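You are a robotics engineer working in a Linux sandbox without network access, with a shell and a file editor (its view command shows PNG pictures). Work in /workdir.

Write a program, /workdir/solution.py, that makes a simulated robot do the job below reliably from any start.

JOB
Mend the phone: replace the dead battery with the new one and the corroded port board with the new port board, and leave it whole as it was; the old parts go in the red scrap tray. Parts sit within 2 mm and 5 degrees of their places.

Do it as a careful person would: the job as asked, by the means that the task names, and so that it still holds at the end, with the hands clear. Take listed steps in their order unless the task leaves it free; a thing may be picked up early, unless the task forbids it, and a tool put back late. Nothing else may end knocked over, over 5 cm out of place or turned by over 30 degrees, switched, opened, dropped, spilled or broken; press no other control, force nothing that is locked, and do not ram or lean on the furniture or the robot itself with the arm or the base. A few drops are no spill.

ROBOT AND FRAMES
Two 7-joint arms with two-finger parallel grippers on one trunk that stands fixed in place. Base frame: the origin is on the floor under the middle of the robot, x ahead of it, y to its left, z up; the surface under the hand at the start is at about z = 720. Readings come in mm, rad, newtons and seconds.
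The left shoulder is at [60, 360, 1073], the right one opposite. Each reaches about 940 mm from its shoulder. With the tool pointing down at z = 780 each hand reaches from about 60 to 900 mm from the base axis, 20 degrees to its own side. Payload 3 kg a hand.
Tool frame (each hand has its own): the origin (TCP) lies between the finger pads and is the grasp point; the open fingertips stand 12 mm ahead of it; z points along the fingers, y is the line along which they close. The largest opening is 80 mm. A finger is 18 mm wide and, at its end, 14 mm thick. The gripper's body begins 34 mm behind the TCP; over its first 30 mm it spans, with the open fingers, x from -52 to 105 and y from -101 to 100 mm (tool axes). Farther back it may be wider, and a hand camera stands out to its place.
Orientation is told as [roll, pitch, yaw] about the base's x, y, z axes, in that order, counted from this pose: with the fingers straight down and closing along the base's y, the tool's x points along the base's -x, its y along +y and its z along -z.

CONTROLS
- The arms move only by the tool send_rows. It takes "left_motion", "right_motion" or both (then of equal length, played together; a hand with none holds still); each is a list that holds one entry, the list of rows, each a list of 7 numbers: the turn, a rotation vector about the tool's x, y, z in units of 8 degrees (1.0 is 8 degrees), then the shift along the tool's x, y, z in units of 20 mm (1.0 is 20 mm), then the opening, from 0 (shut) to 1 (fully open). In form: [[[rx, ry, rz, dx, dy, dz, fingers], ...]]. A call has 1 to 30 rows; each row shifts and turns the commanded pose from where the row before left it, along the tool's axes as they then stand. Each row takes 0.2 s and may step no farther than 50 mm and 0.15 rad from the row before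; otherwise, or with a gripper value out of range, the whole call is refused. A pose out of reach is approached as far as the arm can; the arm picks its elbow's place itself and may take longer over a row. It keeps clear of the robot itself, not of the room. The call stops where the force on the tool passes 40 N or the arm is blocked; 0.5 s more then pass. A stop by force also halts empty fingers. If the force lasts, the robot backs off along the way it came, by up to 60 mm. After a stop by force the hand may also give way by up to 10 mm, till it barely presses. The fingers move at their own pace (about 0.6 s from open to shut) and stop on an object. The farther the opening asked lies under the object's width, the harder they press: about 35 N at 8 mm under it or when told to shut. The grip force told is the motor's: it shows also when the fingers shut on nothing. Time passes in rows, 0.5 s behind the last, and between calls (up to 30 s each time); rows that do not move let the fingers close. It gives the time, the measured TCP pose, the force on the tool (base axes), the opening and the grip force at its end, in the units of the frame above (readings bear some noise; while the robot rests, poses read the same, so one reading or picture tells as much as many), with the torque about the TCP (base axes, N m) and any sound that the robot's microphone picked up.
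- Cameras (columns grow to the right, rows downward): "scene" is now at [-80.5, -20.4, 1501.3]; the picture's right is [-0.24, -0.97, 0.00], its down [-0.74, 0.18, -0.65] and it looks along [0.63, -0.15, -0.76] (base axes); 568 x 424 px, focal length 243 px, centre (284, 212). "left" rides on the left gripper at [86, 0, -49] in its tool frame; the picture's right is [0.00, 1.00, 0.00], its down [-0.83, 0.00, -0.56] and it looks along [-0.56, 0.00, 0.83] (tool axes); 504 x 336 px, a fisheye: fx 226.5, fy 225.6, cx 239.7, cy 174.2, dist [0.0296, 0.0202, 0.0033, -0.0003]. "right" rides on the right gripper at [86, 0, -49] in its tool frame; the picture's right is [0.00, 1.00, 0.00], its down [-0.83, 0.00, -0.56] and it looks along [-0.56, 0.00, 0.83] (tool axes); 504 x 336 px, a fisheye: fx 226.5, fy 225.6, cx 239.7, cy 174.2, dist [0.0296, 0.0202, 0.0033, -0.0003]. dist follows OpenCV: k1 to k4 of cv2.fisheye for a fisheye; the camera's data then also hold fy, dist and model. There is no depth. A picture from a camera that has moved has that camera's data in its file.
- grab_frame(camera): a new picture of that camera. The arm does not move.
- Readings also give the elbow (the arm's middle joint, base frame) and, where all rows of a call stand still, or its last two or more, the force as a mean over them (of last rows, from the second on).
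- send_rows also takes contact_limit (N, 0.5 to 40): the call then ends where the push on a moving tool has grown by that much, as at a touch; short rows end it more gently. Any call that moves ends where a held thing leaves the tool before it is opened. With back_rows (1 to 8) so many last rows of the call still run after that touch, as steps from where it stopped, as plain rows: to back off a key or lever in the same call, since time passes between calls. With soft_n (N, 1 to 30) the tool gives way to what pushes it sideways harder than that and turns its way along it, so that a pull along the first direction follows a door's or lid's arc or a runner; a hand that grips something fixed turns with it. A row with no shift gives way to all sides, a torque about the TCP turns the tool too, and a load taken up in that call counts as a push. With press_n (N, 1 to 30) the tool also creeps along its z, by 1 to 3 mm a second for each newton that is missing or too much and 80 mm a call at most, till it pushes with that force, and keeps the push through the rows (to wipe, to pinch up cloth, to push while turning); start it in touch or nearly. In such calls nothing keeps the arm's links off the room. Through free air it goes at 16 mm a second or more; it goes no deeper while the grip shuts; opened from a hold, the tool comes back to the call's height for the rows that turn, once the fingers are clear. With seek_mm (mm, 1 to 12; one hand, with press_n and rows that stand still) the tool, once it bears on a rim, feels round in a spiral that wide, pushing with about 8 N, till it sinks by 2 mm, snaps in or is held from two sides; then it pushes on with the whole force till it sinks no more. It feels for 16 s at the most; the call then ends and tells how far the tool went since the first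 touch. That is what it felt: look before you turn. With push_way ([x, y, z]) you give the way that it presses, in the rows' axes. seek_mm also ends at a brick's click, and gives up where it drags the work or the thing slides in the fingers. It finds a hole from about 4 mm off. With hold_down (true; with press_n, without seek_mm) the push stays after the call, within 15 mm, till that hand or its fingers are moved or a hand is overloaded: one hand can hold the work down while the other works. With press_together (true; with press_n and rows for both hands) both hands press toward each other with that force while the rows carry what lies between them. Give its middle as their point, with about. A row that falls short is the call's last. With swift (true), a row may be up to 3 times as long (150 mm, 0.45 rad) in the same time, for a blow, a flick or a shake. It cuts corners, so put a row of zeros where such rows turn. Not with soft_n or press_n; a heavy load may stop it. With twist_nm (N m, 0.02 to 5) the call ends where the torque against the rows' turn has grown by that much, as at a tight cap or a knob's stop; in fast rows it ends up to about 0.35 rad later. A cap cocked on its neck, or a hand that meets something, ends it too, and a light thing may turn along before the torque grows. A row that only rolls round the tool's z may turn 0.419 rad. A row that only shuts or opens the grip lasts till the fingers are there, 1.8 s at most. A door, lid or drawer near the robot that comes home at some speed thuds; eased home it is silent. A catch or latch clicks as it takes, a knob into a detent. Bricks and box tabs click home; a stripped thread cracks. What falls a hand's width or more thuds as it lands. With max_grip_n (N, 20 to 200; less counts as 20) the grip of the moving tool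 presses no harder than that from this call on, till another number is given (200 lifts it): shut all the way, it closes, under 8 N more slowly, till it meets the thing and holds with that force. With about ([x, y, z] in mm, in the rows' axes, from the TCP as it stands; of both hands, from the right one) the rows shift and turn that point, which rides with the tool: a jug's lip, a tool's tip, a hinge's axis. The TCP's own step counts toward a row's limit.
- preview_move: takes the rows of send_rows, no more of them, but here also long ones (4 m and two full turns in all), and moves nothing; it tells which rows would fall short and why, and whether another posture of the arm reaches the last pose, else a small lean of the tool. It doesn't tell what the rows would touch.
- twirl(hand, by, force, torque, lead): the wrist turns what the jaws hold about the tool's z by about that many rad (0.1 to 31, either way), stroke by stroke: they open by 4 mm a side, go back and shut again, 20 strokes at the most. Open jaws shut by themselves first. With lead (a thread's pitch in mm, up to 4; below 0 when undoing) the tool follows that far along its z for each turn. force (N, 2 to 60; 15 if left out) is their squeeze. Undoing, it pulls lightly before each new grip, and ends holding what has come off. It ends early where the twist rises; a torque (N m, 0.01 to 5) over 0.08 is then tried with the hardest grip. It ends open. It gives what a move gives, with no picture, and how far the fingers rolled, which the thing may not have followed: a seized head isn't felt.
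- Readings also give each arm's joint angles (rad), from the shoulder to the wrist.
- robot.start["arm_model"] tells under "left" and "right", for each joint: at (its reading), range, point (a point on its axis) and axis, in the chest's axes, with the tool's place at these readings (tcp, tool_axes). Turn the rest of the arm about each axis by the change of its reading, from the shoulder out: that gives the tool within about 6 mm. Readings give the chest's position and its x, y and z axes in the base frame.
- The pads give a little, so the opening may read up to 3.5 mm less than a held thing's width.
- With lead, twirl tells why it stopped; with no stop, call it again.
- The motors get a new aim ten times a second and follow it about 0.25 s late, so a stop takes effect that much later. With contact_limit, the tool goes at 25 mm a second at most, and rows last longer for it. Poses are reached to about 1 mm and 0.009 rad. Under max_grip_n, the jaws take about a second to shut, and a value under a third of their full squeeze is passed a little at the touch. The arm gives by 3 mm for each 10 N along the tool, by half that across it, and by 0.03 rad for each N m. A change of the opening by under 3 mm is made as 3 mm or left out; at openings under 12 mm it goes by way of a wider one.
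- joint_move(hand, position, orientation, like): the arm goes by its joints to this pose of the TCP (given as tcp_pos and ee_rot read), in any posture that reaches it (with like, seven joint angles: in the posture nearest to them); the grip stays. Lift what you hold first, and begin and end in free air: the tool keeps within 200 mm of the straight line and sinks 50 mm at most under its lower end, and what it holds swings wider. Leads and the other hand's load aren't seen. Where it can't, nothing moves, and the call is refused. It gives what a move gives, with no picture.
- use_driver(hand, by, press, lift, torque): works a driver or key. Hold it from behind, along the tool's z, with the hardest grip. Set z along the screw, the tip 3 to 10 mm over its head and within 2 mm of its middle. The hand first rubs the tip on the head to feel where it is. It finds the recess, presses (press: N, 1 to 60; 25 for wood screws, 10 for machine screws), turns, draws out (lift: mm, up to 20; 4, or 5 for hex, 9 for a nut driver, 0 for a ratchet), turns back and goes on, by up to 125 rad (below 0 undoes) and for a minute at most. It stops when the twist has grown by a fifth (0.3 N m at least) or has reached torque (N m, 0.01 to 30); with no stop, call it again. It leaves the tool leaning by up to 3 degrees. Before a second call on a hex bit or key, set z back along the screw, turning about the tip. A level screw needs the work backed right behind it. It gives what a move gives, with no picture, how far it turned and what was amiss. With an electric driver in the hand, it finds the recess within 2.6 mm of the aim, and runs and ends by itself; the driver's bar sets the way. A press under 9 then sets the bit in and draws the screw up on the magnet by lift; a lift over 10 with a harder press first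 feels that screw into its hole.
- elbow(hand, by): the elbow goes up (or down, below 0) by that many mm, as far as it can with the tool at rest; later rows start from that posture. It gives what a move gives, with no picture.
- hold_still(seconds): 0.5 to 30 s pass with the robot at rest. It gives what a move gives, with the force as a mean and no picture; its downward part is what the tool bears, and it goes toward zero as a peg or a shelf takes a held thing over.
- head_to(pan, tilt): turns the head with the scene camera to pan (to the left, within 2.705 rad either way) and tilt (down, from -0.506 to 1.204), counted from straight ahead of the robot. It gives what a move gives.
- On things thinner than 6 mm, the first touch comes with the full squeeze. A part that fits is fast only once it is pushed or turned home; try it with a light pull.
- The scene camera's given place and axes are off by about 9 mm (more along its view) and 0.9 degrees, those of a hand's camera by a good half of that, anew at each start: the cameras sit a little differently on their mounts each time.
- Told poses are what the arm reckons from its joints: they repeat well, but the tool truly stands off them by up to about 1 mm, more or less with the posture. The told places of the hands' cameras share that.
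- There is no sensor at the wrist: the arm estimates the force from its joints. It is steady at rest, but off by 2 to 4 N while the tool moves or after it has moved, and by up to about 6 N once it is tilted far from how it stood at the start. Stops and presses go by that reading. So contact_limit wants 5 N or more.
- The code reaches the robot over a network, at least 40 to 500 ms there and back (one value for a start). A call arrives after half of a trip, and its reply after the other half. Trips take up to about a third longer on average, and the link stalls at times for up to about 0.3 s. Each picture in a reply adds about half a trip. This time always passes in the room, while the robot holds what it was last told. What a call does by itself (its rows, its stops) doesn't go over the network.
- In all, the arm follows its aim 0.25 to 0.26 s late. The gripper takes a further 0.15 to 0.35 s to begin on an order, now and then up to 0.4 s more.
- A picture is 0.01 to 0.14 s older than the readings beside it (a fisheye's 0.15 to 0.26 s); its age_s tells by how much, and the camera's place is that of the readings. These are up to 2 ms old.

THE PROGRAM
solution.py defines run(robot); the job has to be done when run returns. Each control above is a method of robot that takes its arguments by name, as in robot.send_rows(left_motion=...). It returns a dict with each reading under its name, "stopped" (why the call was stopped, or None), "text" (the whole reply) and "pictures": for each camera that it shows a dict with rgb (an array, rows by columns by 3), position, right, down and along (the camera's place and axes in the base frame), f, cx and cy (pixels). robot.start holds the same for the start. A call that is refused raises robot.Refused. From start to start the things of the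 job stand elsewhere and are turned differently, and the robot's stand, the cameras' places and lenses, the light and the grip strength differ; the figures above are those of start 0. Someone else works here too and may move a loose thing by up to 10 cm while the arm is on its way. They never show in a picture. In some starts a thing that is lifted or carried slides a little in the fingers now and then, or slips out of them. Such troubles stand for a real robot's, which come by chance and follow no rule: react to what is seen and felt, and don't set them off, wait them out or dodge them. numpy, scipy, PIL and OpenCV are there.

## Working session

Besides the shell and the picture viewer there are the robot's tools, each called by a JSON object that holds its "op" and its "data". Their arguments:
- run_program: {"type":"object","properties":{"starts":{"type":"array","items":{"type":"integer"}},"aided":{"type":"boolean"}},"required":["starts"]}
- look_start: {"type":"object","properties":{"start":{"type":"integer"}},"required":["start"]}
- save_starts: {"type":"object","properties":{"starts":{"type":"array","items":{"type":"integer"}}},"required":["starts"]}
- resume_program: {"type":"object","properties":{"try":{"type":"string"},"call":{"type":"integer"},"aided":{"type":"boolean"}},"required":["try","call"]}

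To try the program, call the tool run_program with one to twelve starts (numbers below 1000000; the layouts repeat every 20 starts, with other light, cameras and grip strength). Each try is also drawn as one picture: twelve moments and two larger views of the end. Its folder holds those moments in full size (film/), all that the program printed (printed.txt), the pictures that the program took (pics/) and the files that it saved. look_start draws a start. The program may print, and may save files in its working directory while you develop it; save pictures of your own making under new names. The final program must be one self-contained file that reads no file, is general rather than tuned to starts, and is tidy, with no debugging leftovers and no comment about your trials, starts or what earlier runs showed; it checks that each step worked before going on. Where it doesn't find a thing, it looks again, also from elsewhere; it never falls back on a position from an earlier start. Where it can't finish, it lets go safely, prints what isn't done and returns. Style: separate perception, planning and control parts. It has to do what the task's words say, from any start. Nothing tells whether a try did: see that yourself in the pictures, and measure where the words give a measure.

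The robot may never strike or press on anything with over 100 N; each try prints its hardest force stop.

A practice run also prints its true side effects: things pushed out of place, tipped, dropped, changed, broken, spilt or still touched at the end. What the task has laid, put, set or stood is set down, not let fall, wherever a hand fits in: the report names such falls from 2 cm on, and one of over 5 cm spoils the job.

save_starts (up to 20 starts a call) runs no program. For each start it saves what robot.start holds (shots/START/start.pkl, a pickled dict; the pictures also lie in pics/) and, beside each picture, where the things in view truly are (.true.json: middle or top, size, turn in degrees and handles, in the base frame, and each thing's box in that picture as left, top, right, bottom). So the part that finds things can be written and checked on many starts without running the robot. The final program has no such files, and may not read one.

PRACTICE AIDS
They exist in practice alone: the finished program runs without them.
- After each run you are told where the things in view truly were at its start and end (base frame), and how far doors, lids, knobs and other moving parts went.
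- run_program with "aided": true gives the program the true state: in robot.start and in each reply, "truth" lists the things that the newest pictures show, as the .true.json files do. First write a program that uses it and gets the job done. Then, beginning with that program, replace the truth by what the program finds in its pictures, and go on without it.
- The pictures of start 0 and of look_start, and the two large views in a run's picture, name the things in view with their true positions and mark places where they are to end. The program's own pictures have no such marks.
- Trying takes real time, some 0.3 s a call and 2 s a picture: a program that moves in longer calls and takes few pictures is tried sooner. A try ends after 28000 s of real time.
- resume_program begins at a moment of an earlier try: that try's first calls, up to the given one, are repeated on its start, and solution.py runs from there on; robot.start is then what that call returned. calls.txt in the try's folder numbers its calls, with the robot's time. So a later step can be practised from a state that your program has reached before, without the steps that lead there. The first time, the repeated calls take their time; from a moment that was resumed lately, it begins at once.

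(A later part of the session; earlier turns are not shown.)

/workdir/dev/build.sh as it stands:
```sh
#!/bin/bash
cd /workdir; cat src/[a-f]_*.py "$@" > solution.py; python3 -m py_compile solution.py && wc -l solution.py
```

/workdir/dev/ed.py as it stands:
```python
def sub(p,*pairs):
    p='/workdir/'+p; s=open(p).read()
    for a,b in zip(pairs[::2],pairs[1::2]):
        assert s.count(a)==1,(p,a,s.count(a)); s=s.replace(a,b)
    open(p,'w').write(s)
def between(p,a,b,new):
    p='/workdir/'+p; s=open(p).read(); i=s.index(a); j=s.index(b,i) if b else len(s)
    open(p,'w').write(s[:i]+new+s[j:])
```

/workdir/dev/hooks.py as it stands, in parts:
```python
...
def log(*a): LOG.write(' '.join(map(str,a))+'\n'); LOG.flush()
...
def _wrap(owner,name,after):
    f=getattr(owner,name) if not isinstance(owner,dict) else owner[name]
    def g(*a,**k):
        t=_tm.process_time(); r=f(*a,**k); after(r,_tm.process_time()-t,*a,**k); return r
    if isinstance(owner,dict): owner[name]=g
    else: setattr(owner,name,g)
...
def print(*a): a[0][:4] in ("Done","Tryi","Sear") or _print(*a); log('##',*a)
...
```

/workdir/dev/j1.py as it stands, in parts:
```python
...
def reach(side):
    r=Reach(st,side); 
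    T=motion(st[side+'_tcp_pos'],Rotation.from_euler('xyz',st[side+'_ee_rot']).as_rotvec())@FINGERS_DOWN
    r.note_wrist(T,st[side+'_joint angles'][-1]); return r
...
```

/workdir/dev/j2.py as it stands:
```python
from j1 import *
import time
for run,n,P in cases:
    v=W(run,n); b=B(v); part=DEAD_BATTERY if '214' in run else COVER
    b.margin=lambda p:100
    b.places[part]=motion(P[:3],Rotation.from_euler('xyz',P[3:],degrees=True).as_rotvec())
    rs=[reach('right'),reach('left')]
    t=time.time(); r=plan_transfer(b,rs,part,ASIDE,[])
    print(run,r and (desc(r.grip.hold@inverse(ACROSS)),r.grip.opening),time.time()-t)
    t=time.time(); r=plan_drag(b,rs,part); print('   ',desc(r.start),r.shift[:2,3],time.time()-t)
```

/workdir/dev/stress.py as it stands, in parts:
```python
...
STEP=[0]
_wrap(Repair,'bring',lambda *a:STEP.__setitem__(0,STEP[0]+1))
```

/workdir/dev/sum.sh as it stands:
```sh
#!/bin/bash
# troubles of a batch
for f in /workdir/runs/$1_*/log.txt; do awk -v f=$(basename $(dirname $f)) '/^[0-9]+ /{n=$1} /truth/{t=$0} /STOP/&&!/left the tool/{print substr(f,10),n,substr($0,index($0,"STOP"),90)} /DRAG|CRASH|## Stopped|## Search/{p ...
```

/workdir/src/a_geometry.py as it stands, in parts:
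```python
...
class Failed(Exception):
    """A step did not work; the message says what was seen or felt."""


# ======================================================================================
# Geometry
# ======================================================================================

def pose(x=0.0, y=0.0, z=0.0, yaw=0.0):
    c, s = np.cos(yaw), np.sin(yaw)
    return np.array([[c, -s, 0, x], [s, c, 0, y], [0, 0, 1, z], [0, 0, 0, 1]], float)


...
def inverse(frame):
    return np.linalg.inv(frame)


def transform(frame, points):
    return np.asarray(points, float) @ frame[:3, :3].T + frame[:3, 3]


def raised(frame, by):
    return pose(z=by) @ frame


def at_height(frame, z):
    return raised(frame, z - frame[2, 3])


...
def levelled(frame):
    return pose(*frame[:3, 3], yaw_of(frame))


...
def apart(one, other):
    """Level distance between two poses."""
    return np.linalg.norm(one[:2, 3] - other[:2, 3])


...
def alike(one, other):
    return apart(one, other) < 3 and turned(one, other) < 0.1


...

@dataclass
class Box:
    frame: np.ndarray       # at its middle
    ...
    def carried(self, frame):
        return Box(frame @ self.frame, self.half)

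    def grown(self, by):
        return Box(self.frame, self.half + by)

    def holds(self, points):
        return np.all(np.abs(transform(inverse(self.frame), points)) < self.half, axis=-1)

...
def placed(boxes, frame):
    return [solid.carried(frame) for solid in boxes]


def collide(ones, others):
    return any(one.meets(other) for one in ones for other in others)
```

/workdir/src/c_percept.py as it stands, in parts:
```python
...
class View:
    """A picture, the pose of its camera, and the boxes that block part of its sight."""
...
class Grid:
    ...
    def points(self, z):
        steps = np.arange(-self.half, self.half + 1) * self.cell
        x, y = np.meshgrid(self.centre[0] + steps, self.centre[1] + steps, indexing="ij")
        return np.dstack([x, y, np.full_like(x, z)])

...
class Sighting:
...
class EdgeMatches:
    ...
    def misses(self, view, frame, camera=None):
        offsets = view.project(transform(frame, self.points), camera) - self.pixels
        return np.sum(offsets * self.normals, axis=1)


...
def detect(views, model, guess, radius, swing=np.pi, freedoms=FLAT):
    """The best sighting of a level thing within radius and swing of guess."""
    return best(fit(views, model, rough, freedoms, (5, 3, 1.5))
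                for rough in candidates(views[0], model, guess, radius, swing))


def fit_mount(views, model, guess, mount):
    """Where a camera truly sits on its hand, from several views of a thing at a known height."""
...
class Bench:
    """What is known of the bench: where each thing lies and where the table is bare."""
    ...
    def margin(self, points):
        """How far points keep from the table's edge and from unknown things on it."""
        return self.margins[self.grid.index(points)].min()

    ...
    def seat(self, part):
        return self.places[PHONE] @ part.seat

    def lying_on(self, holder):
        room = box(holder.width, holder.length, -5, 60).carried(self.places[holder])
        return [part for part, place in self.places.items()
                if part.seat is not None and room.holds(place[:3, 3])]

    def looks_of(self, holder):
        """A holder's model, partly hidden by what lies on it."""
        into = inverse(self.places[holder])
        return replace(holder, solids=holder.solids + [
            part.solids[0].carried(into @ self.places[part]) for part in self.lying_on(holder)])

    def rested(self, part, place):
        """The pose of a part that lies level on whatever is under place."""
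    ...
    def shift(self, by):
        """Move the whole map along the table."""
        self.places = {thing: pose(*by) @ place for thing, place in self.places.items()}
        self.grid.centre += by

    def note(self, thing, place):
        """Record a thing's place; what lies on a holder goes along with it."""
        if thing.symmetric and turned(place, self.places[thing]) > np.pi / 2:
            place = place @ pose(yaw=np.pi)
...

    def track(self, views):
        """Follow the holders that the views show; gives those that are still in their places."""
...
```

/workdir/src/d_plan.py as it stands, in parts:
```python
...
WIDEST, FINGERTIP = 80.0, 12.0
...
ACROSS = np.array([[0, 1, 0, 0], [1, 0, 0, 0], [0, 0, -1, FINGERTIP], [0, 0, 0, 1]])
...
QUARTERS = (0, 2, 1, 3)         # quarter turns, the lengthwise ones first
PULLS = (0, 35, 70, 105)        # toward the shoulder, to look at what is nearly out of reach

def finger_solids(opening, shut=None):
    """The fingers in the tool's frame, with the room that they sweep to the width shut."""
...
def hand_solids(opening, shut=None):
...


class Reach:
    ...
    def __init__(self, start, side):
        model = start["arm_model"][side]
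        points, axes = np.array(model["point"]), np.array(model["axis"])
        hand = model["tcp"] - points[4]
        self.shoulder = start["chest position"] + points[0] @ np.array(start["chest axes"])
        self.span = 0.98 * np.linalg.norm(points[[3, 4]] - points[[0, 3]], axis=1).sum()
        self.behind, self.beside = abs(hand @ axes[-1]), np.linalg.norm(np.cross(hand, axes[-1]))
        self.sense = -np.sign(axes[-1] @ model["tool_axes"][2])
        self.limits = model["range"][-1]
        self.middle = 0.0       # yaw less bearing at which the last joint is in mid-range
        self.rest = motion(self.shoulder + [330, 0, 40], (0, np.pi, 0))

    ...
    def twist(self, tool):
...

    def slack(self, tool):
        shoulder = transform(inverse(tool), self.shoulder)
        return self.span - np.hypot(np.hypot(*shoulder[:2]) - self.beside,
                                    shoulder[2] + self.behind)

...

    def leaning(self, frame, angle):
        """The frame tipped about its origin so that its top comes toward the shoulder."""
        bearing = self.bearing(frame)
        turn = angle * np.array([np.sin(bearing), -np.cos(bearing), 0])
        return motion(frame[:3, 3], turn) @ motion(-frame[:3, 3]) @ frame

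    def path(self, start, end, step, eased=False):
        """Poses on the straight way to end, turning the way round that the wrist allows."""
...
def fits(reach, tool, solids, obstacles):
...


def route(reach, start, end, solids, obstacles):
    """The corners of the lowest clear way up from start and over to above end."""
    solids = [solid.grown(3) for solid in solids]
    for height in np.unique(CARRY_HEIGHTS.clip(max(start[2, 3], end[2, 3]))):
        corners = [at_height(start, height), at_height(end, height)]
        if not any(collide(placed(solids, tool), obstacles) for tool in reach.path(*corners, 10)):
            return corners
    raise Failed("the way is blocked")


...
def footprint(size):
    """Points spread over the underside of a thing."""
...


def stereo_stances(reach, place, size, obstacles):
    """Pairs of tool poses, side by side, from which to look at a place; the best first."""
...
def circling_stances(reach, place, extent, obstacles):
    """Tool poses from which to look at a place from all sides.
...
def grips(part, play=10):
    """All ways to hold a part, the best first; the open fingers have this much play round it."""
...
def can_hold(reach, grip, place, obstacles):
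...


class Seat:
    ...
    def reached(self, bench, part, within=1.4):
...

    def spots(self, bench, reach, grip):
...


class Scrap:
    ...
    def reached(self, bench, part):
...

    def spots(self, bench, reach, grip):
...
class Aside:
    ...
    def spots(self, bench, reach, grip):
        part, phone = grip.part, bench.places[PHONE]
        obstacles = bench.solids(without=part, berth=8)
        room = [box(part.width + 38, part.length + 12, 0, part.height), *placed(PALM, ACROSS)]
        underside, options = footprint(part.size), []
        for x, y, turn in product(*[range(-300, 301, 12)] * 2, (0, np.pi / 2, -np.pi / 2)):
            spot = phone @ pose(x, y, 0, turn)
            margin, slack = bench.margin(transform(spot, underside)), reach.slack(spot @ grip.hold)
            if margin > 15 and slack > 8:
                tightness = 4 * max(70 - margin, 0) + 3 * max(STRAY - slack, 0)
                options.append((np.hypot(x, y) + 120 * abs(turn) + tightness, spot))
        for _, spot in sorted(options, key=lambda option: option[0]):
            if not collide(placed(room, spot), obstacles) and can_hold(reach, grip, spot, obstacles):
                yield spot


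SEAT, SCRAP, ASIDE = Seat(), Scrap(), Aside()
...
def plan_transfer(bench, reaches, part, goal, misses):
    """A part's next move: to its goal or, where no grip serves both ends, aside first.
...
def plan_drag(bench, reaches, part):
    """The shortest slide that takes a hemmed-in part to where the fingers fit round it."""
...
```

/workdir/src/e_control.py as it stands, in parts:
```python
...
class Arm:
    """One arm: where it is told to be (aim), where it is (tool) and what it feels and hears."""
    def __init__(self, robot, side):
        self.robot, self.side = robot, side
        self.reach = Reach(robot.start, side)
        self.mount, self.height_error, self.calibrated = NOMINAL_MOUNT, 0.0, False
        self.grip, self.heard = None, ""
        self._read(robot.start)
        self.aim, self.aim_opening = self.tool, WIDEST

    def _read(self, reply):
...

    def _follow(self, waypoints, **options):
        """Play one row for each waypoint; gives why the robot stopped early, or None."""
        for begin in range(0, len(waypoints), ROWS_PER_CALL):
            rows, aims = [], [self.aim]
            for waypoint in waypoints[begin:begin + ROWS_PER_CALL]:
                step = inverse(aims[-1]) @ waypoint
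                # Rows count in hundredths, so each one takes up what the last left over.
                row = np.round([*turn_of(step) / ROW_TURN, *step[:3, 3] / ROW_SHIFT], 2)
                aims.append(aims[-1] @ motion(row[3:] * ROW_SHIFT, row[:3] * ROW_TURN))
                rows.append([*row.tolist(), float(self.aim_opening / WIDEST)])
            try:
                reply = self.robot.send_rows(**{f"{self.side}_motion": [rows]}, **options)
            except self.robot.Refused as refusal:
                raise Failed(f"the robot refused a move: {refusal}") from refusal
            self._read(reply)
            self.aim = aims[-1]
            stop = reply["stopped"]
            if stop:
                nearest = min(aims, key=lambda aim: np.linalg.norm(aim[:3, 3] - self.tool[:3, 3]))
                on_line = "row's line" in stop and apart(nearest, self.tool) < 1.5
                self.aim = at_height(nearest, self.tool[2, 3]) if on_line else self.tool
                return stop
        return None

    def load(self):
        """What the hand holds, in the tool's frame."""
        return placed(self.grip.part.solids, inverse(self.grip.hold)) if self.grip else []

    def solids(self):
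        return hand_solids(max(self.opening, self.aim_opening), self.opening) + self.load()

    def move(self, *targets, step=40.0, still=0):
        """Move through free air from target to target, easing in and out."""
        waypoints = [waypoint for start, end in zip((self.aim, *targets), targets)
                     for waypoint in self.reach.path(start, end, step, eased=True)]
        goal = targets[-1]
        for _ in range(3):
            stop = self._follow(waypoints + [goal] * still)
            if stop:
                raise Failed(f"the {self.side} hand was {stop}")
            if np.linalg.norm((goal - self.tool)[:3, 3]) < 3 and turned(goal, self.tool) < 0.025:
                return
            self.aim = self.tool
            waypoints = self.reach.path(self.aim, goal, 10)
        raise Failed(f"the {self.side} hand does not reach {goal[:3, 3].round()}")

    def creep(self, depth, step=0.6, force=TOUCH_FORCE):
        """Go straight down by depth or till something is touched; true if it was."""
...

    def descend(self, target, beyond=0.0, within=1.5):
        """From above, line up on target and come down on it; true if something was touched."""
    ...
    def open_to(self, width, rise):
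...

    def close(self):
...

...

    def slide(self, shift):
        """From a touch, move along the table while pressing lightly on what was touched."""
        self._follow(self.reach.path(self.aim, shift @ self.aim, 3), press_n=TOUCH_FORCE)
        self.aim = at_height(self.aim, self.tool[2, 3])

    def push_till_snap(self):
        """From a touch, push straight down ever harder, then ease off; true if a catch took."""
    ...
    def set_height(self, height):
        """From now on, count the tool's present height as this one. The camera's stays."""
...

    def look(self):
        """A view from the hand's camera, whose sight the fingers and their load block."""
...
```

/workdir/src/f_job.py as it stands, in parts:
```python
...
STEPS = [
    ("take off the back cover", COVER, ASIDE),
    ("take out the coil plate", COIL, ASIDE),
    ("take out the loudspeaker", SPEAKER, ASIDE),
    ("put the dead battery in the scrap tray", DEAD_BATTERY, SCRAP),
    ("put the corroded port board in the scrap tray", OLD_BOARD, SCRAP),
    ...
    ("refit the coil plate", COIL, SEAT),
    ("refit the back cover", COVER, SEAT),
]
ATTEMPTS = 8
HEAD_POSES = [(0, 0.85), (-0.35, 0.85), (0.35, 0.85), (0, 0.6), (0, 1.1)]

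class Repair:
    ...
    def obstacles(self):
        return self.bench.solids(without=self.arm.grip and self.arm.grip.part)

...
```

```bash
cd /workdir; cat > /tmp/e.py <<'E'
import sys; sys.path.insert(0,'/workdir/dev')
from ed import *
sub('src/a_geometry.py','''what was seen or felt."""
''','''what was seen or felt."""


class Mishap(Failed):
    """It went wrong in a way that is worth another attempt."""
''')
between('src/d_plan.py','        self.span = ','        self.behind','''        self.upper_arm, self.forearm = np.linalg.norm(points[[3, 4]] - points[[0, 3]], axis=1)
''')
between('src/d_plan.py','    def slack(self','    def leaning','''    def wrist(self, tool):
        """The wrist's distance from the shoulder, and the angle between that line and the tool."""
        x, y, z = transform(inverse(tool), self.shoulder)
        out, down = np.hypot(x, y) - self.beside, -z - self.behind
        return np.hypot(out, down), np.arctan2(out, down)

    def slack(self, tool):
        """How much farther the arm could stretch."""
        return 0.98 * (self.upper_arm + self.forearm) - self.wrist(tool)[0]

    def covers(self, tool):
        """Whether the arm gets there without folding up or bending its wrist over backward."""
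        distance, angle = self.wrist(tool)
        if self.slack(tool) < 0 or distance < self.forearm / 2:
            return False
        bend = angle - np.arccos((self.forearm ** 2 + distance ** 2 - self.upper_arm ** 2)
                                 / (2 * self.forearm * distance))
        return bend > -0.05 and abs(self.twist(tool)) < np.ptp(self.limits) / 2 - 0.3

''')
sub('src/d_plan.py','raise Failed("the way is blocked")','raise Mishap("the way is blocked")')
sub('src/e_control.py','''        self.grip, self.heard = None, ""
''','''        self.grip, self.heard, self.stuck = None, "", False
''','''    def _follow(self''','''    def _order(self, control, **arguments):
        """Call one of the robot's controls; gives why it stopped early, or None."""
        try:
            reply = control(**arguments)
        except self.robot.Refused as refusal:
            raise Mishap(f"the robot refused a move: {refusal}") from refusal
        self._read(reply)
        return reply["stopped"]

    def _follow(self''')
between('src/e_control.py','''            try:
                reply = self.robot.send_rows''','''            if stop:
                nearest''','''            stop = self._order(self.robot.send_rows, **{f"{self.side}_motion": [rows]}, **options)
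            self.aim = aims[-1]
''')
sub('src/e_control.py','''                return stop
        return None
''','''                return stop
            if np.linalg.norm((self.aim - self.tool)[:3, 3]) > 30:
                self._give_up_aim()
        return None

    def _give_up_aim(self):
        self.aim, self.stuck = self.tool, True
        raise Mishap(f"the {self.side} hand fell short of its aim")

    def unwind(self):
        """Go to rest by the joints, which frees an arm that has run into their ends."""
        self._order(self.robot.joint_move, hand=self.side, position=self.reach.rest[:3, 3].tolist(),
                    orientation=[0, 0, 0], like=self.robot.start[f"{self.side}_joint angles"])
        self.aim, self.stuck = self.tool, False
''','raise Failed(f"the {self.side} hand was {stop}")','raise Mishap(f"the {self.side} hand was {stop}")',
'''        raise Failed(f"the {self.side} hand does not reach {goal[:3, 3].round()}")''','''        self._give_up_aim()''')
between('src/f_job.py','ATTEMPTS = 8',None,'''ATTEMPTS = 12
HEAD_POSES = [(0, 0.85), (-0.35, 0.85), (0.35, 0.85), (0, 0.6), (0, 1.1)]


class Repair:
    """Works with one arm at a time, while the other waits at rest."""

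    def __init__(self, robot):
        self.robot = robot
        self.arm, self.idle = Arm(robot, "right"), Arm(robot, "left")
        self.bench = None
        self.misses = []        # poses of the tool in which the present part could not be taken

    def persist(self, action, *arguments):
        """Repeat an action, recovering from its mishaps, till it tells that it is through."""
        for _ in range(ATTEMPTS):
            try:
                self.recover()
                if action(*arguments):
                    return
            except Mishap as mishap:
                print(f"Trying again: {mishap}.")
        raise Failed(f"{ATTEMPTS} attempts were not enough")

    # ---- Getting ready

    def prepare(self):
        for arm in (self.arm, self.idle):
            arm.move(at_height(arm.aim, arm.reach.rest[2, 3]), arm.reach.rest, still=2)
        self.bench = self.survey()
        tray = self.bench.places[TRAY] @ ACROSS
        if self.idle.reach.slack(tray) > self.arm.reach.slack(tray):
            self.arm, self.idle = self.idle, self.arm
        surveyed = self.bench.places[PHONE]
        phone = self.find_closed_phone(surveyed)
        self.bench.shift((phone - surveyed)[:2, 3])
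        self.bench.note(PHONE, phone)
        self.calibrate()
        self.locate(TRAY)
        return True

    def survey(self):
        for pan, tilt in HEAD_POSES:
            self.robot.head_to(pan=pan, tilt=tilt)
            try:
                return Bench(View(self.robot.grab_frame(camera="scene")["pictures"]["scene"]))
            except Failed as trouble:
                print(f"Looking again: {trouble}.")
        raise Failed("the phone, the scrap tray and the new parts were not all found")

    def find_closed_phone(self, guess):
        pairs = stereo_stances(self.arm.reach, guess, (WIDE_VIEW, WIDE_VIEW, 0), self.obstacles())
        for tools in islice(pairs, 4):
            sighting = detect(self.look_from(tools), CLOSED_PHONE, guess, STRAY, freedoms=FREE)
            if sighting.score > SURE:
                return at_height(levelled(sighting.pose), TABLE)
        raise Mishap("the hand's camera does not find the phone")

    def calibrate(self):
        """Find how the camera sits on the hand, then feel for the height of the clamp's base."""
        arm, bench = self.arm, self.bench
        if arm.calibrated:
            return
        model = CLOSED_PHONE if SEAT.reached(bench, COVER) else bench.looks_of(PHONE)
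        tools = circling_stances(arm.reach, bench.places[PHONE], PHONE.length, self.obstacles())
        views = self.look_from(sorted(tools, key=arm.reach.twist))
        if len(views) < 2:
            raise Failed(f"the {arm.side} camera does not get over the phone")
        mount, sighting = fit_mount(views, model, bench.places[PHONE], arm.mount)
        if sighting.score < SURE:
            raise Mishap(f"the {arm.side} camera's pictures of the phone do not agree")
        arm.mount = mount
        bench.note(PHONE, sighting.pose)
        bench.track(views)
        astride = plan_probe(bench)
        self.travel(astride)
        if not arm.descend(astride, beyond=10) or arm.tool[2, 3] > astride[2, 3] + 5:
            raise Mishap("the base of the phone's clamp was not felt")
        arm.set_height(astride[2, 3])
        arm.calibrated = True

    def change_arms(self):
        self.withdraw()
        self.arm, self.idle = self.idle, self.arm
        self.calibrate()

    # ---- Getting about

    def obstacles(self):
        return self.bench.solids(without=self.arm.grip and self.arm.grip.part)

    def way_to(self, tool):
        return route(self.arm.reach, self.arm.aim, tool, self.arm.solids(), self.obstacles())

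    def travel(self, tool):
        """Go to above a pose of the tool."""
        self.arm.move(*self.way_to(tool), step=25 if self.arm.grip else 40, still=1)

    def withdraw(self):
        self.travel(self.arm.reach.rest)
        return True

    # ---- Looking

    def look_from(self, tools):
        views = []
        for tool in tools:
            self.arm.move(*self.way_to(tool), tool, still=2)
            views.append(self.arm.look())
        return views

    def locate(self, thing):
        """Measure where a thing is, searching for it if it is not where it was.

        A poor sighting counts only at the thing's last place or if another one bears it out.
        """
        doubtful = []
        for choice, guess in enumerate(self.guesses(thing)):
            seen = self.inspect(thing, guess, choice % 4)
            if (seen.score > CLEAR
                    or seen.score > SURE and any(alike(seen.pose, other) for other in doubtful)
                    or seen.score > LIKELY and alike(seen.pose, self.bench.places[thing])):
                self.bench.note(thing, seen.pose)
                return
            if seen.score > SURE:
                doubtful.append(seen.pose)
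        raise (Mishap if self.arm.grip else Failed)(f"the {thing.name} is nowhere to be seen")

    def guesses(self, thing):
        """The thing's last place, then what looks like it from higher up and from all sides."""
        last = self.bench.places[thing]
        yield last
        print(f"Searching for the {thing.name}.")
        for offset in [(0, 0), (-STRAY, 0), (STRAY, 0), (0, -STRAY), (0, STRAY)]:
            area = pose(*offset) @ levelled(last)
            for tool in circling_stances(self.arm.reach, area, WIDE_VIEW, self.obstacles()):
                sighting = self.bench.spot(self.look_from([tool]), thing, area)
                if sighting.score > LIKELY:
                    yield sighting.pose

    def inspect(self, thing, guess, choice):
        """A sighting from close by; choice picks the side from which to look."""
        for _ in range(3):
            mine, other = (arm.reach.slack(levelled(guess) @ ACROSS)
                           for arm in (self.arm, self.idle))
            if not self.arm.grip and mine < min(0, other):
                self.change_arms()
            pairs = stereo_stances(self.arm.reach, guess, thing.size, self.obstacles())
            pairs = list(islice(pairs, choice + 1))
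            if not pairs:
                return Sighting(guess, 0)
            sighting = self.bench.spot(self.look_from(pairs[-1]), thing, guess)
            if sighting.score < LIKELY or apart(sighting.pose, guess) < 0.4 * thing.radius:
                break
            guess = sighting.pose
        return sighting

    # ---- Moving a part

    def advance(self, part, goal):
        """Make a part's next move; true instead if it is seen at its goal and sits fast there."""
        self.calibrate()
        self.locate(part)
        if goal.reached(self.bench, part) and (goal is not SEAT or self.fasten(part)):
            return True
        reaches = self.arm.reach, self.idle.reach
        plan = (plan_transfer(self.bench, reaches, part, goal, self.misses)
                or plan_drag(self.bench, reaches, part))
        if plan.reach is self.idle.reach:
            self.change_arms()
        elif isinstance(plan, Drag):
            self.drag(part, plan.start, plan.shift)
        else:
            self.pick(plan.grip)
            self.put(plan.goal, plan.spot)
        return False

    def drag(self, part, start, shift):
        self.arm.aim_opening = 0
        self.travel(start)
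        if not self.arm.descend(start, beyond=5):
            raise Mishap(f"the fingertips did not feel the {part.name}")
        self.arm.slide(shift)
        self.bench.note(part, shift @ self.bench.places[part])

    def pick(self, grip):
        arm, target = self.arm, self.bench.places[grip.part] @ grip.hold
        self.misses.append(target)
        arm.aim_opening = grip.opening
        self.travel(target)
        arm.descend(target, beyond=grip.deeper, within=(grip.opening - grip.width) / 6)
        if arm.tool[2, 3] > target[2, 3] + 2.2:
            raise Mishap(f"the fingers did not get down round the {grip.part.name}")
        arm.close()
        # Closing centres and squares the part; along the pads it stays where it lay.
        along, _, deep = transform(inverse(target), arm.tool[:3, 3])
        arm.grip = replace(grip, hold=grip.hold @ pose(along, 0, deep), opening=grip.width + 8)
        arm.check_grip()
        arm.move(raised(arm.aim, 9), step=4)
        arm.check_grip()
        self.misses, arm.heard = [], ""

    def put(self, goal, spot):
        """Set the held part down at spot or, if that will not do, elsewhere at its goal."""
        blocked = []
        for _ in range(4):
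            self.travel(spot @ self.arm.grip.hold)
            seen = self.check_spot(goal.holder, spot) if goal.holder else spot
            if apart(seen, spot) < 5:
                if self.lower(seen, exact=goal is SEAT):
                    return
                blocked.append(seen)
            spot = self.free_spot(goal, blocked)
        raise Mishap(f"the {self.arm.grip.part.name} would not go down in its place")

    def free_spot(self, goal, blocked=()):
        for spot in goal.spots(self.bench, self.arm.reach, self.arm.grip):
            if all(apart(spot, other) > 25 for other in blocked):
                return spot
        raise Mishap(f"there is no room to put the {self.arm.grip.part.name} down")

    def check_spot(self, holder, spot):
        """Look at the holder under the held part; gives where spot on it now lies."""
        on_holder = inverse(self.bench.places[holder]) @ spot
        if holder not in self.bench.track([self.arm.look()]):
            self.locate(holder)
            self.travel(spot @ self.arm.grip.hold)
        return self.bench.places[holder] @ on_holder

    def lower(self, spot, exact):
        """Lower the held part on spot and let go; false if it does not come to rest there."""
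        arm, target = self.arm, spot @ self.arm.grip.hold
        arm.check_grip()
        touched = arm.descend(target, beyond=6, within=0.5 if exact else 1.5)
        arm.check_grip()
        # It may have slid down between the pads, by its own height at the most.
        if not touched or arm.tool[2, 3] > target[2, 3] + arm.grip.part.height + 1:
            return False
        self.release(ease=0 if exact else 1.5)
        return True

    def release(self, ease=0.0):
        """Open the fingers, rising by ease so that they drag nothing along."""
        arm, grip = self.arm, self.arm.grip
        self.bench.note(grip.part, self.bench.rested(grip.part, arm.tool @ inverse(grip.hold)))
        arm.open_to(max(grip.opening, arm.opening + 8), ease)

    def fasten(self, part):
        """Push a seated part home if it has a catch; true if it then sits fast."""
        arm = self.arm
        if not part.catch or "snap" in arm.heard:
            return True
        top = self.bench.seat(part) @ pose(z=part.height) @ ACROSS
        arm.aim_opening = 20
        self.travel(top)
        if arm.descend(top, beyond=7) and arm.tool[2, 3] < top[2, 3] + 3.5:
            arm.push_till_snap()
        self.locate(part)
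        return "snap" in arm.heard and SEAT.reached(self.bench, part)

    def recover(self):
        """After a mishap, set down what the hand still holds and free the arm."""
        if self.arm.holds():
            try:
                self.put(ASIDE, self.free_spot(ASIDE))
            except Mishap:
                if self.arm.holds():
                    self.arm.creep(self.arm.tool[2, 3] - TABLE - FINGERTIP, step=2)
        if self.arm.grip:
            self.release()
        if self.arm.stuck:
            self.arm.unwind()


def run(robot):
    repair, left = Repair(robot), list(STEPS)
    try:
        repair.persist(repair.prepare)
        while left:
            words, part, goal = left[0]
            repair.persist(repair.advance, part, goal)
            print(f"Done: {words}.")
            left.pop(0)
    except Failed as trouble:
        print(f"Stopped: {trouble}.")
        print(f"Not done: {'; '.join(words for words, _, _ in left)}.")
    try:
        repair.persist(repair.withdraw)
    except Failed as trouble:
        print(f"Not done: draw the hand back; {trouble}.")
''')
sub('src/f_job.py','''    ("refit the back cover", COVER, SEAT),
''','''    ("refit the back cover", COVER, SEAT),
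    ("see that the dead battery is still in the tray", DEAD_BATTERY, SCRAP),
    ("see that the corroded port board is still in the tray", OLD_BOARD, SCRAP),
''','''        return self.bench.solids(without=self.arm.grip and self.arm.grip.part)''','''        return self.bench.solids(without=self.arm.grip and self.arm.grip.part) if self.bench else []''')
sub('src/e_control.py','''    def slide(self''','''    def check_grip(self):
        if not self.holds():
            raise Mishap(f"the {self.grip.part.name} is not held; the fingers are "
                         f"{self.opening:.0f} mm apart")

    def slide(self''')
sub('src/d_plan.py','''PULLS = (''','''WIDE_VIEW = 240.0               # the extent of table that a searching look takes in
PULLS = (''','''@dataclass
class Grip:''','''def plan_probe(bench):
    """A pose in which the open fingers stand on the clamp's base, astride the phone."""
    for along in (-30, 0, 30, -60, 60):
        tool = bench.places[PHONE] @ pose(y=along, z=CLAMP_BASE) @ ACROSS
        if not collide(placed(finger_solids(WIDEST), raised(tool, 1)), bench.solids(berth=3)):
            return tool
    raise Failed("the base of the phone's clamp is covered")


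@dataclass
class Grip:''')
sub('dev/stress.py',"_wrap(Repair,'bring'","_wrap(Repair,'persist'")
E
python3 /tmp/e.py; sed -i 's/substr($0,26,70)/substr($0,18,78)/' dev/sum.sh
cat > dev/moved.py <<'E'

# ---- practice only: pretend that things were moved, by shifting the belief
_adv=Repair.advance; _did=set()
def _adv2(s,part,goal):
    if _rng2[0] is None: _rng2[0]=np.random.default_rng(int(s.robot.start['pictures']['scene']['rgb'].sum())+1)
    rng=_rng2[0]; b=s.bench
    if (part,goal) not in _did:
        _did.add((part,goal)); things=[]
        if goal is SCRAP: things=[TRAY]
        elif part in (NEW_BOARD,NEW_BATTERY): things=[MAT if rng.random()<.6 else part]
        elif goal is SEAT: things=[part]
        if rng.random()<.2: things=[PHONE]
        for th in things:
            for _ in range(50):
                a=rng.uniform(0,6.3); d=rng.uniform(30,100); new=pose(d*np.cos(a),d*np.sin(a))@b.places[th]@pose(yaw=rng.uniform(-.3,.3))
                others=[x for t,p in b.places.items() if t is not th and not (th in HOLDERS and t in b.lying_on(th)) for x in placed(t.solids,p)]
                if not collide(placed(th.solids,raised(new,.5)),others):
                    log('   FAKE',th.name,round(d)); b.note(th,new); break
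    return _adv(s,part,goal)
_rng2=[None]; Repair.advance=_adv2
E
dev/build.sh dev/hooks.py dev/moved.py; awk 'length>100{print FILENAME": "FNR}' src/*.py; cd dev; python3 j2.py; cat h2.py | head -30
```

```text
1571 solution.py
src/d_plan.py: 252
017_start203 (array([0. , 0. , 7.2, 0. , 0. , 0. ]), np.int64(65)) 0.21446728706359863
from g4 import *
import time
ims=[]
def outline(im,grid,b,col,s=2):
    q=transform(b.frame,np.array([[-1,-1,1],[1,-1,1],[1,1,1],[-1,1,1]])*b.half); i,j=grid.index(q)
    cv2.polylines(im,[np.c_[j,i].astype(np.int32)*s],True,col,1)
for n in range(20):
    d=truth(n); st=load('/workdir/shots/%d/start.pkl'%n); v=View(st['pictures']['scene']); t=time.time()
    try: b=Bench(v)
    except Failed as e: print(n,e); continue
    im,_=v.from_above(b.grid,TABLE); im=np.clip(im,0,255); im[(b.margins>15)]=im[(b.margins>15)]*[.7,1,.7]; im=big(im.astype(np.uint8),2)
    PH=at_height(TP(d['back cover']),720); b.shift((PH-b.places[PHONE])[:2,3]); b.note(PHONE,PH)
    o='%d %.0fs'%(n,time.time()-t); t=time.time()
    if 'leaflet' in d and LEAFLET in b.places: o+=' leaf %s'%desc(inverse(at_height(TP(d['leaflet']),720)@pose(y=-96.5))@b.places[LEAFLET])[[0,1,5]].round()
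    b.places[TRAY]=TP(d['red scrap tray']); b.places[NEW_BATTERY]=TP(d['new battery']); b.places[NEW_BOARD]=TP(d['new port board'])
    class R: start=st
    arms=[Arm(R,'right'),Arm(R,'left')]; rs=[a.reach for a in arms]
    if n==7: rs=rs[::-1]
    for w,p,g in STEPS:
        try: r,grip,stage,sp=vars(plan_transfer(b,rs,p,g)).values()
        except Failed as e: o+=' FAIL '+str(e); continue
        if r is rs[1]: rs=rs[::-1]
        b.note(p,b.rested(p,sp)); h=desc(grip.hold@inverse(ACROSS))
        o+=' |%s%s %s %s'%('R' if r is arms[0].reach else 'L','' if stage is g else '!',h[[1,2,3,5]].round().astype(int) if abs(h[[1,3,5]]).max()>1 or h[2]>2 else '', desc(inverse(PH)@sp)[[0,1,4,5]].round().astype(int) if stage is not SEAT else '')
        outline(im,b.grid,p.solids[0].carried(sp),(255,0,255))
    if LEAFLET in b.places: outline(im,b.grid,LEAFLET.solids[0].carried(b.places[LEAFLET]),(0,0,255))
    print(o,'%.0fs'%(time.time()-t)); ims.append(im[::-1,::-1])
save(grid(ims,4),'a')Traceback (most recent call last):
  File "/workdir/dev/j2.py", line 10, in <module>
    t=time.time(); r=plan_drag(b,rs,part); print('   ',desc(r.start),r.shift[:2,3],time.time()-t)
                     ~~~~~~~~~^^^^^^^^^^^
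  File "<string>", line 320, in plan_drag
j1.Failed: no hand can get at the back cover
```

```bash
cd /workdir; python3 - <<'E'
import sys; sys.path.insert(0,'/workdir/dev')
from ed import *
between('src/d_plan.py','@dataclass\nclass Drag',None,'''@dataclass
class Drag:
    reach: Reach
    start: np.ndarray       # the tool, with its shut fingertips on the part
    shift: np.ndarray


def plan_drag(bench, reaches, part):
    """The shortest slide that takes a hemmed-in part to where the fingers fit round it."""
    place, obstacles = bench.places[part], bench.solids(without=part)
    body, roomy = part.solids[0].carried(place), bench.solids(without=part, berth=3)
    lying = at_height(levelled(place), max(TABLE, body.bottom) + 1)
    for distance, angle, reach in product((20, 40, 60, 90), np.radians(range(0, 360, 15)), reaches):
        shift = pose(distance * np.cos(angle), distance * np.sin(angle))
        spot = shift @ lying
        if (bench.margin(transform(spot, footprint(part.size))) < 15
                or collide(placed(part.solids, spot), roomy)
                or not any(can_hold(reach, grip, spot, roomy) for grip in grips(part))):
            continue
        for quarters in QUARTERS:
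            start = levelled(place @ pose(z=part.height, yaw=quarters * np.pi / 2)) @ ACROSS
            solids = [*hand_solids(0), body.grown([-4, -4, -1.5]).carried(inverse(start))]
            way = reach.path(start, shift @ start, 5)
            if all(fits(reach, tool, solids, obstacles) for tool in way):
                return Drag(reach, start, shift)
    raise Failed(f"no hand can get at the {part.name}")


''')
sub('src/d_plan.py','''            if not collide(placed(room, spot), obstacles) and can_hold(reach, grip, spot, obstacles):
''','''            if (not collide(placed(room, spot), obstacles)
                    and can_hold(reach, grip, spot, obstacles)):
''')
sub('dev/h2.py','plan_transfer(b,rs,p,g)','plan_transfer(b,rs,p,g,[])','in STEPS:','in STEPS[:10]:')
E
dev/build.sh dev/hooks.py dev/moved.py; cd dev; python3 j2.py; python3 h2.py | grep -c -E "FAIL|!|L "
```

```text
1571 solution.py
017_start203 (array([0. , 0. , 7.2, 0. , 0. , 0. ]), np.int64(65)) 0.21705937385559082
    [ 489.36    2.73  752.71 -180.      0.    -90.3 ] [-30.    51.96] 0.03459978103637695
017_start204 (array([  0.  , -27.72,   9.9 ,  17.19,   0.  ,   0.  ]), np.int64(65)) 0.22519350051879883
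    [489.1  -68.08 753.24 180.     0.   -90.1 ] [-30.    51.96] 0.5945045948028564
017_start210 (array([  0.  , -55.44,   7.2 ,   0.  ,   0.  ,   0.  ]), np.int64(70)) 0.17508673667907715
    [ 587.36 -102.48  752.56 -180.      0.    -90.8 ] [-28.28  28.28] 0.025983333587646484
017_start216 (array([  0.  , -55.44,   9.9 ,  17.19,   0.  ,   0.  ]), np.int64(65)) 0.19029998779296875
    [ 491.4  -111.45  753.94 -180.      0.    -89.8 ] [-30.    51.96] 0.2534797191619873
017_start214 (array([ 0. ,  0. ,  0.9,  0. ,  0. , 90. ]), np.int64(63)) 0.39311981201171875
    [ 701.5  -83.7  736.6 -180.     0.   -90.3] [10.   17.32] 0.028754472732543945
1
```

{"op": "run_program", "data": {"starts": [400,401,402,403,405,407,410,411,416,419], "aided": true}}

```text
start 400: the program ran to its end; ended at 1019 s after 436 calls; force stops 0; side effects: none; picture: runs/023_start400/film.png
truly, at the start (base frame, mm): new port board middle [411.0, -92.0, 732.0], turned -160.0 degrees; new battery middle [452.0, -166.0, 732.0], turned -145.0 degrees; back cover middle [610.0, -18.0, 759.0], turned -180.0 degrees; red scrap tray top [805.0, -143.0, 724.0], turned -180.0 degrees; leaflet middle [648.0, -401.0, 853.0], turned -180.0 degrees; clamped phone middle [610.0, -27.0, 740.0], turned -180.0 degrees; new parts mat middle [435.0, -136.0, 725.0], turned -151.0 degrees
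truly, at the end (base frame, mm): new port board middle [598.0, 31.0, 757.0], turned -176.0 degrees; new battery middle [602.0, -11.0, 758.0], turned -176.0 degrees; back cover middle [602.0, -17.0, 759.0], turned -176.0 degrees; dead battery middle [805.0, -142.0, 726.0], turned 0.0 degrees; corroded port board middle [806.0, -189.0, 726.0], turned -1.0 degrees; red scrap tray top [805.0, -143.0, 724.0], turned -180.0 degrees; leaflet middle [648.0, -401.0, 853.0], turned -180.0 degrees

start 401: the program ran to its end; ended at 689 s after 362 calls; force stops 0; side effects: none; picture: runs/023_start401/film.png
truly, at the start (base frame, mm): new port board middle [382.0, -177.0, 732.0], turned 153.0 degrees; new battery middle [355.0, -257.0, 732.0], turned 168.0 degrees; back cover middle [560.0, -118.0, 759.0], turned -180.0 degrees; red scrap tray top [755.0, -243.0, 724.0], turned -180.0 degrees; leaflet middle [489.0, -457.0, 853.0], turned -180.0 degrees; new parts mat middle [366.0, -224.0, 725.0], turned 162.0 degrees; clamped phone middle [560.0, -127.0, 740.0], turned -180.0 degrees
truly, at the end (base frame, mm): new port board middle [558.0, -69.0, 757.0], turned -179.0 degrees; new battery middle [559.0, -111.0, 758.0], turned -179.0 degrees; back cover middle [559.0, -118.0, 759.0], turned -179.0 degrees; dead battery middle [755.0, -273.0, 726.0], turned 0.0 degrees; corroded port board middle [755.0, -211.0, 726.0], turned -180.0 degrees; red scrap tray top [755.0, -243.0, 724.0], turned -180.0 degrees; leaflet middle [489.0, -457.0, 853.0], turned -180.0 degrees; new parts mat middle [366.0, -224.0, 725.0], turned 162.0 degrees

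start 402: the program ran to its end; ended at 670 s after 324 calls; force stops 0; side effects: none; picture: runs/023_start402/film.png
truly, at the start (base frame, mm): new port board middle [379.0, -7.0, 732.0], turned 168.0 degrees; new battery middle [374.0, -92.0, 732.0], turned -177.0 degrees; back cover middle [560.0, -18.0, 759.0], turned -180.0 degrees; red scrap tray top [755.0, -143.0, 724.0], turned -180.0 degrees; leaflet middle [534.0, -376.0, 853.0], turned -168.0 degrees; clamped phone middle [560.0, -27.0, 740.0], turned -180.0 degrees; red scrap tray middle [755.0, -143.0, 734.0], turned -180.0 degrees; new parts mat middle [376.0, -57.0, 725.0], turned 177.0 degrees
truly, at the end (base frame, mm): new port board middle [560.0, 31.0, 757.0], turned 180.0 degrees; new battery middle [560.0, -12.0, 758.0], turned -180.0 degrees; back cover middle [560.0, -18.0, 759.0], turned 180.0 degrees; dead battery middle [756.0, -110.0, 726.0], turned 180.0 degrees; corroded port board middle [715.0, -135.0, 726.0], turned 90.0 degrees; red scrap tray top [755.0, -143.0, 724.0], turned -180.0 degrees; leaflet middle [534.0, -376.0, 853.0], turned -168.0 degrees

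start 403: the program ran to its end; ended at 645 s after 332 calls; force stops 0; side effects: none; picture: runs/023_start403/film.png
truly, at the start (base frame, mm): new port board middle [391.0, -73.0, 732.0], turned 180.0 degrees; new battery middle [405.0, -157.0, 732.0], turned -165.0 degrees; back cover middle [560.0, -18.0, 759.0], turned -180.0 degrees; red scrap tray top [755.0, -143.0, 724.0], turned -180.0 degrees; leaflet middle [619.0, -359.0, 853.0], turned 177.0 degrees; red scrap tray middle [755.0, -143.0, 734.0], turned -180.0 degrees; clamped phone middle [560.0, -27.0, 740.0], turned -180.0 degrees; new parts mat middle [399.0, -123.0, 725.0], turned -171.0 degrees
truly, at the end (base frame, mm): new port board middle [560.0, 31.0, 757.0], turned 180.0 degrees; new battery middle [560.0, -12.0, 758.0], turned -180.0 degrees; back cover middle [560.0, -18.0, 759.0], turned 180.0 degrees; dead battery middle [755.0, -111.0, 726.0], turned -180.0 degrees; corroded port board middle [755.0, -174.0, 726.0], turned 0.0 degrees; red scrap tray top [755.0, -143.0, 724.0], turned -180.0 degrees; leaflet middle [619.0, -359.0, 853.0], turned 177.0 degrees

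start 405: the program ran to its end; ended at 744 s after 317 calls; force stops 0; side effects: none; picture: runs/023_start405/film.png
truly, at the start (base frame, mm): new port board middle [507.0, -133.0, 732.0], turned 142.0 degrees; new battery middle [465.0, -207.0, 732.0], turned 157.0 degrees; back cover middle [660.0, -18.0, 759.0], turned -180.0 degrees; red scrap tray top [855.0, -143.0, 724.0], turned -180.0 degrees; new parts mat middle [482.0, -177.0, 725.0], turned 151.0 degrees; clamped phone middle [660.0, -27.0, 740.0], turned -180.0 degrees; leaflet middle [764.0, -398.0, 853.0], turned 180.0 degrees
truly, at the end (base frame, mm): new port board middle [507.0, -133.0, 732.0], turned 142.0 degrees; new battery middle [465.0, -207.0, 732.0], turned 157.0 degrees; loudspeaker middle [660.0, -198.0, 723.0], turned 180.0 degrees; coil plate middle [661.0, -150.0, 723.0], turned 180.0 degrees; back cover middle [542.0, -7.0, 724.0], turned -180.0 degrees; dead battery middle [838.0, -148.0, 726.0], turned 90.0 degrees; corroded port board middle [837.0, -148.0, 730.0], turned 91.0 degrees; red scrap tray top [855.0, -143.0, 724.0], turned -180.0 degrees; new parts mat middle [482.0, -177.0, 725.0], turned 151.0 degrees
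Stopped: 12 attempts were not enough.
Not done: fit the new port board; fit the new battery; refit the loudspeaker; refit the coil plate; refit the back cover; see that the dead battery is still in the tray; see that the corroded port board is still in the tray.

start 407: the program ran to its end; ended at 425 s after 166 calls; force stops 0; side effects: none; picture: runs/023_start407/film.png
truly, at the start (base frame, mm): new port board middle [698.0, -151.0, 732.0], turned -85.0 degrees; new battery middle [780.0, -130.0, 732.0], turned -70.0 degrees; back cover middle [718.0, 60.0, 759.0], turned -90.0 degrees; red scrap tray top [843.0, 255.0, 724.0], turned -90.0 degrees; camera bezel middle [633.0, 460.0, 731.0], turned -78.0 degrees; camera module middle [698.0, 459.0, 734.0], turned 105.0 degrees; new parts mat middle [746.0, -138.0, 725.0], turned -76.0 degrees; dual sim holder middle [757.0, 458.0, 731.0], turned 87.0 degrees; camera bezel middle [638.0, 552.0, 731.0], turned -108.0 degrees; red scrap tray middle [843.0, 255.0, 734.0], turned -90.0 degrees; ribbed drying mat middle [758.0, 505.0, 725.0], turned -90.0 degrees; camera bezel middle [695.0, 551.0, 731.0], turned 77.0 degrees; charge port board middle [818.0, 459.0, 732.0], turned 78.0 degrees; clamped phone middle [727.0, 60.0, 740.0], turned -90.0 degrees; dual sim holder middle [756.0, 552.0, 731.0], turned -92.0 degrees; charge port board middle [883.0, 458.0, 732.0], turned -107.0 degrees
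truly, at the end (base frame, mm): new port board middle [698.0, -151.0, 732.0], turned -85.0 degrees; new battery middle [780.0, -130.0, 732.0], turned -70.0 degrees; loudspeaker middle [598.0, 60.0, 723.0], turned -90.0 degrees; coil plate middle [694.0, 264.0, 723.0], turned -90.0 degrees; back cover middle [682.0, 179.0, 724.0], turned -90.0 degrees; dead battery middle [835.0, 226.0, 726.0], turned -91.0 degrees; corroded port board middle [836.0, 270.0, 726.0], turned 0.0 degrees; red scrap tray top [843.0, 255.0, 724.0], turned -90.0 degrees
Stopped: 12 attempts were not enough.
Not done: fit the new port board; fit the new battery; refit the loudspeaker; refit the coil plate; refit the back cover; see that the dead battery is still in the tray; see that the corroded port board is still in the tray.

start 410: the program ran to its end; ended at 700 s after 363 calls; force stops 0; side effects: ph board old was dropped, not set down; picture: runs/023_start410/film.png
truly, at the start (base frame, mm): new port board middle [459.0, -149.0, 732.0], turned -175.0 degrees; new battery middle [479.0, -232.0, 732.0], turned -160.0 degrees; back cover middle [660.0, -118.0, 759.0], turned -180.0 degrees; red scrap tray top [855.0, -243.0, 724.0], turned -180.0 degrees; new parts mat middle [471.0, -198.0, 725.0], turned -166.0 degrees; leaflet middle [723.0, -439.0, 853.0], turned 180.0 degrees; clamped phone middle [660.0, -127.0, 740.0], turned -180.0 degrees
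truly, at the end (base frame, mm): new port board middle [660.0, -69.0, 757.0], turned 180.0 degrees; new battery middle [660.0, -112.0, 758.0], turned 180.0 degrees; back cover middle [660.0, -118.0, 759.0], turned 180.0 degrees; dead battery middle [830.0, -250.0, 726.0], turned 90.0 degrees; corroded port board middle [858.0, -209.0, 726.0], turned 0.0 degrees; red scrap tray top [855.0, -243.0, 724.0], turned -180.0 degrees; new parts mat middle [471.0, -198.0, 725.0], turned -166.0 degrees

start 411: the program ran to its end; ended at 737 s after 354 calls; force stops 0; side effects: none; picture: runs/023_start411/film.png
truly, at the start (base frame, mm): new port board middle [379.0, -51.0, 732.0], turned 160.0 degrees; new battery middle [363.0, -134.0, 732.0], turned 175.0 degrees; back cover middle [560.0, -68.0, 759.0], turned -180.0 degrees; red scrap tray top [755.0, -193.0, 724.0], turned -180.0 degrees; leaflet middle [511.0, -397.0, 853.0], turned -179.0 degrees; clamped phone middle [560.0, -77.0, 740.0], turned -180.0 degrees; new parts mat middle [369.0, -100.0, 725.0], turned 169.0 degrees; red scrap tray middle [755.0, -193.0, 734.0], turned -180.0 degrees
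truly, at the end (base frame, mm): new port board middle [560.0, -18.0, 757.0], turned 180.0 degrees; new battery middle [560.0, -62.0, 758.0], turned 180.0 degrees; back cover middle [560.0, -68.0, 759.0], turned -180.0 degrees; dead battery middle [755.0, -224.0, 726.0], turned 0.0 degrees; corroded port board middle [755.0, -162.0, 726.0], turned 180.0 degrees; red scrap tray top [755.0, -193.0, 724.0], turned -180.0 degrees; leaflet middle [511.0, -397.0, 853.0], turned -179.0 degrees

start 416: the program ran to its end; ended at 610 s after 327 calls; force stops 0; side effects: none; picture: runs/023_start416/film.png
truly, at the start (base frame, mm): new port board middle [403.0, -205.0, 732.0], turned 161.0 degrees; new battery middle [388.0, -289.0, 732.0], turned 176.0 degrees; back cover middle [560.0, -118.0, 759.0], turned -180.0 degrees; red scrap tray top [755.0, -243.0, 724.0], turned -180.0 degrees; new parts mat middle [394.0, -254.0, 725.0], turned 170.0 degrees; clamped phone middle [560.0, -127.0, 740.0], turned -180.0 degrees; leaflet middle [658.0, -503.0, 853.0], turned 177.0 degrees
truly, at the end (base frame, mm): new port board middle [560.0, -69.0, 757.0], turned 180.0 degrees; new battery middle [560.0, -112.0, 758.0], turned -180.0 degrees; back cover middle [560.0, -118.0, 759.0], turned -180.0 degrees; dead battery middle [755.0, -275.0, 726.0], turned 0.0 degrees; corroded port board middle [755.0, -210.0, 726.0], turned 0.0 degrees; red scrap tray top [755.0, -243.0, 724.0], turned -180.0 degrees; new parts mat middle [394.0, -254.0, 725.0], turned 170.0 degrees; leaflet middle [658.0, -503.0, 853.0], turned 177.0 degrees

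start 419: the program ran to its end; ended at 594 s after 310 calls; force stops 0; side effects: none; picture: runs/023_start419/film.png
truly, at the start (base frame, mm): new port board middle [399.0, -48.0, 732.0], turned 147.0 degrees; new battery middle [364.0, -125.0, 732.0], turned 162.0 degrees; back cover middle [560.0, -68.0, 759.0], turned -180.0 degrees; red scrap tray top [755.0, -193.0, 724.0], turned -180.0 degrees; leaflet middle [543.0, -420.0, 853.0], turned -180.0 degrees; clamped phone middle [560.0, -77.0, 740.0], turned -180.0 degrees; new parts mat middle [379.0, -93.0, 725.0], turned 156.0 degrees; red scrap tray middle [755.0, -193.0, 734.0], turned -180.0 degrees
truly, at the end (base frame, mm): new port board middle [559.0, -19.0, 757.0], turned 180.0 degrees; new battery middle [560.0, -62.0, 758.0], turned -180.0 degrees; back cover middle [560.0, -68.0, 759.0], turned -180.0 degrees; dead battery middle [754.0, -161.0, 726.0], turned -180.0 degrees; corroded port board middle [754.0, -218.0, 726.0], turned 180.0 degrees; red scrap tray top [755.0, -193.0, 724.0], turned 180.0 degrees; leaflet middle [543.0, -420.0, 853.0], turned -180.0 degrees
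```

```bash
cd /workdir; dev/sum.sh 023 | grep -v -E "END|Search" | cut -c1-125 | awk '{k=$1" "$3" "$4" "$5" "$6; c[k]++; if(c[k]<=2) print}'; for s in 400 405 407 410; do echo $s $(awk '/^[0-9]+ /{n=$1} /FAKE/{print n,$2,$NF";"}' runs/023_start$s/log.txt); done
```

```text
400 98  8 (right hand): the held thing left the tool |  dead battery [687. -51. 731. 180. 24.]
400 147  4 (right hand): the held thing left the tool |  clamped phone [ 606. -26. 740. -178. 0.]
400 235  11 (right hand): the held thing left the too |  new battery [ 520. -93. 722. -160. 0.]
400 250  4 (right hand): the held thing left the tool |  new battery [ 520. -93. 722. -160. 0.]
400 277  5 (right hand): the held thing left the tool |  new battery [ 687. -143. 722. -146. 0.]
400 289  13 (right hand): the held thing left the too |  new battery [ 612. -27. 761. -172. 5.]
400 434 the right hand fell short of its aim. |  back cover [ 602. -17. 760. -176. 0.]
405 112 the right hand fell short of its aim. |  dead battery [ 793. -123. 875. 87. 6.]
405 195 the left camera's pictures of the phone do not agree. |  corroded port board [ 837. -148. 730. 91. 0.]
405 206 the left camera's pictures of the phone do not agree. |  corroded port board [ 837. -148. 730. 91. 0.]
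405 316 ## Stopped: 12 attempts were not enough.
407 108 the left hand was stopped in row 6 (left hand): the held thing left the tool; |  dead battery [835. 226. 726. -91. 0.
407 141 the left hand fell short of its aim. |  corroded port board [837. 270. 726. 0. 0.]
407 144 the right hand fell short of its aim. |  corroded port board [837. 270. 726. 0. 0.]
407 146 the right hand fell short of its aim. |  corroded port board [837. 270. 726. 0. 0.]
407 164 ## Stopped: 12 attempts were not enough.
410 135 the corroded port board is not held; the fingers are 31 mm apart. |  corroded port board [ 858. -209. 726. 0. 0.]
410 196 the loudspeaker is not held; the fingers are 0 mm apart. |  loudspeaker [ 754. -245. 723. -180. 0.]
411 103  9 (right hand): the held thing left the tool |  dead battery [577. -74. 760. 167. 2.]
400 86 scrap 49; 135 scrap 82; 182 new 71; 214 new 51; 313 loudspeaker 33; 349 coil 45; 386 back 46;
405 48 phone 35; 90 scrap 85; 141 scrap 48; 177 phone 89;
407 47 phone 63; 70 phone 96; 93 scrap 43; 113 scrap 45; 140 phone 79;
410 86 scrap 84; 114 scrap 32; 140 new 59; 164 new 44; 187 phone 37; 249 phone 50; 314 back 51;
```

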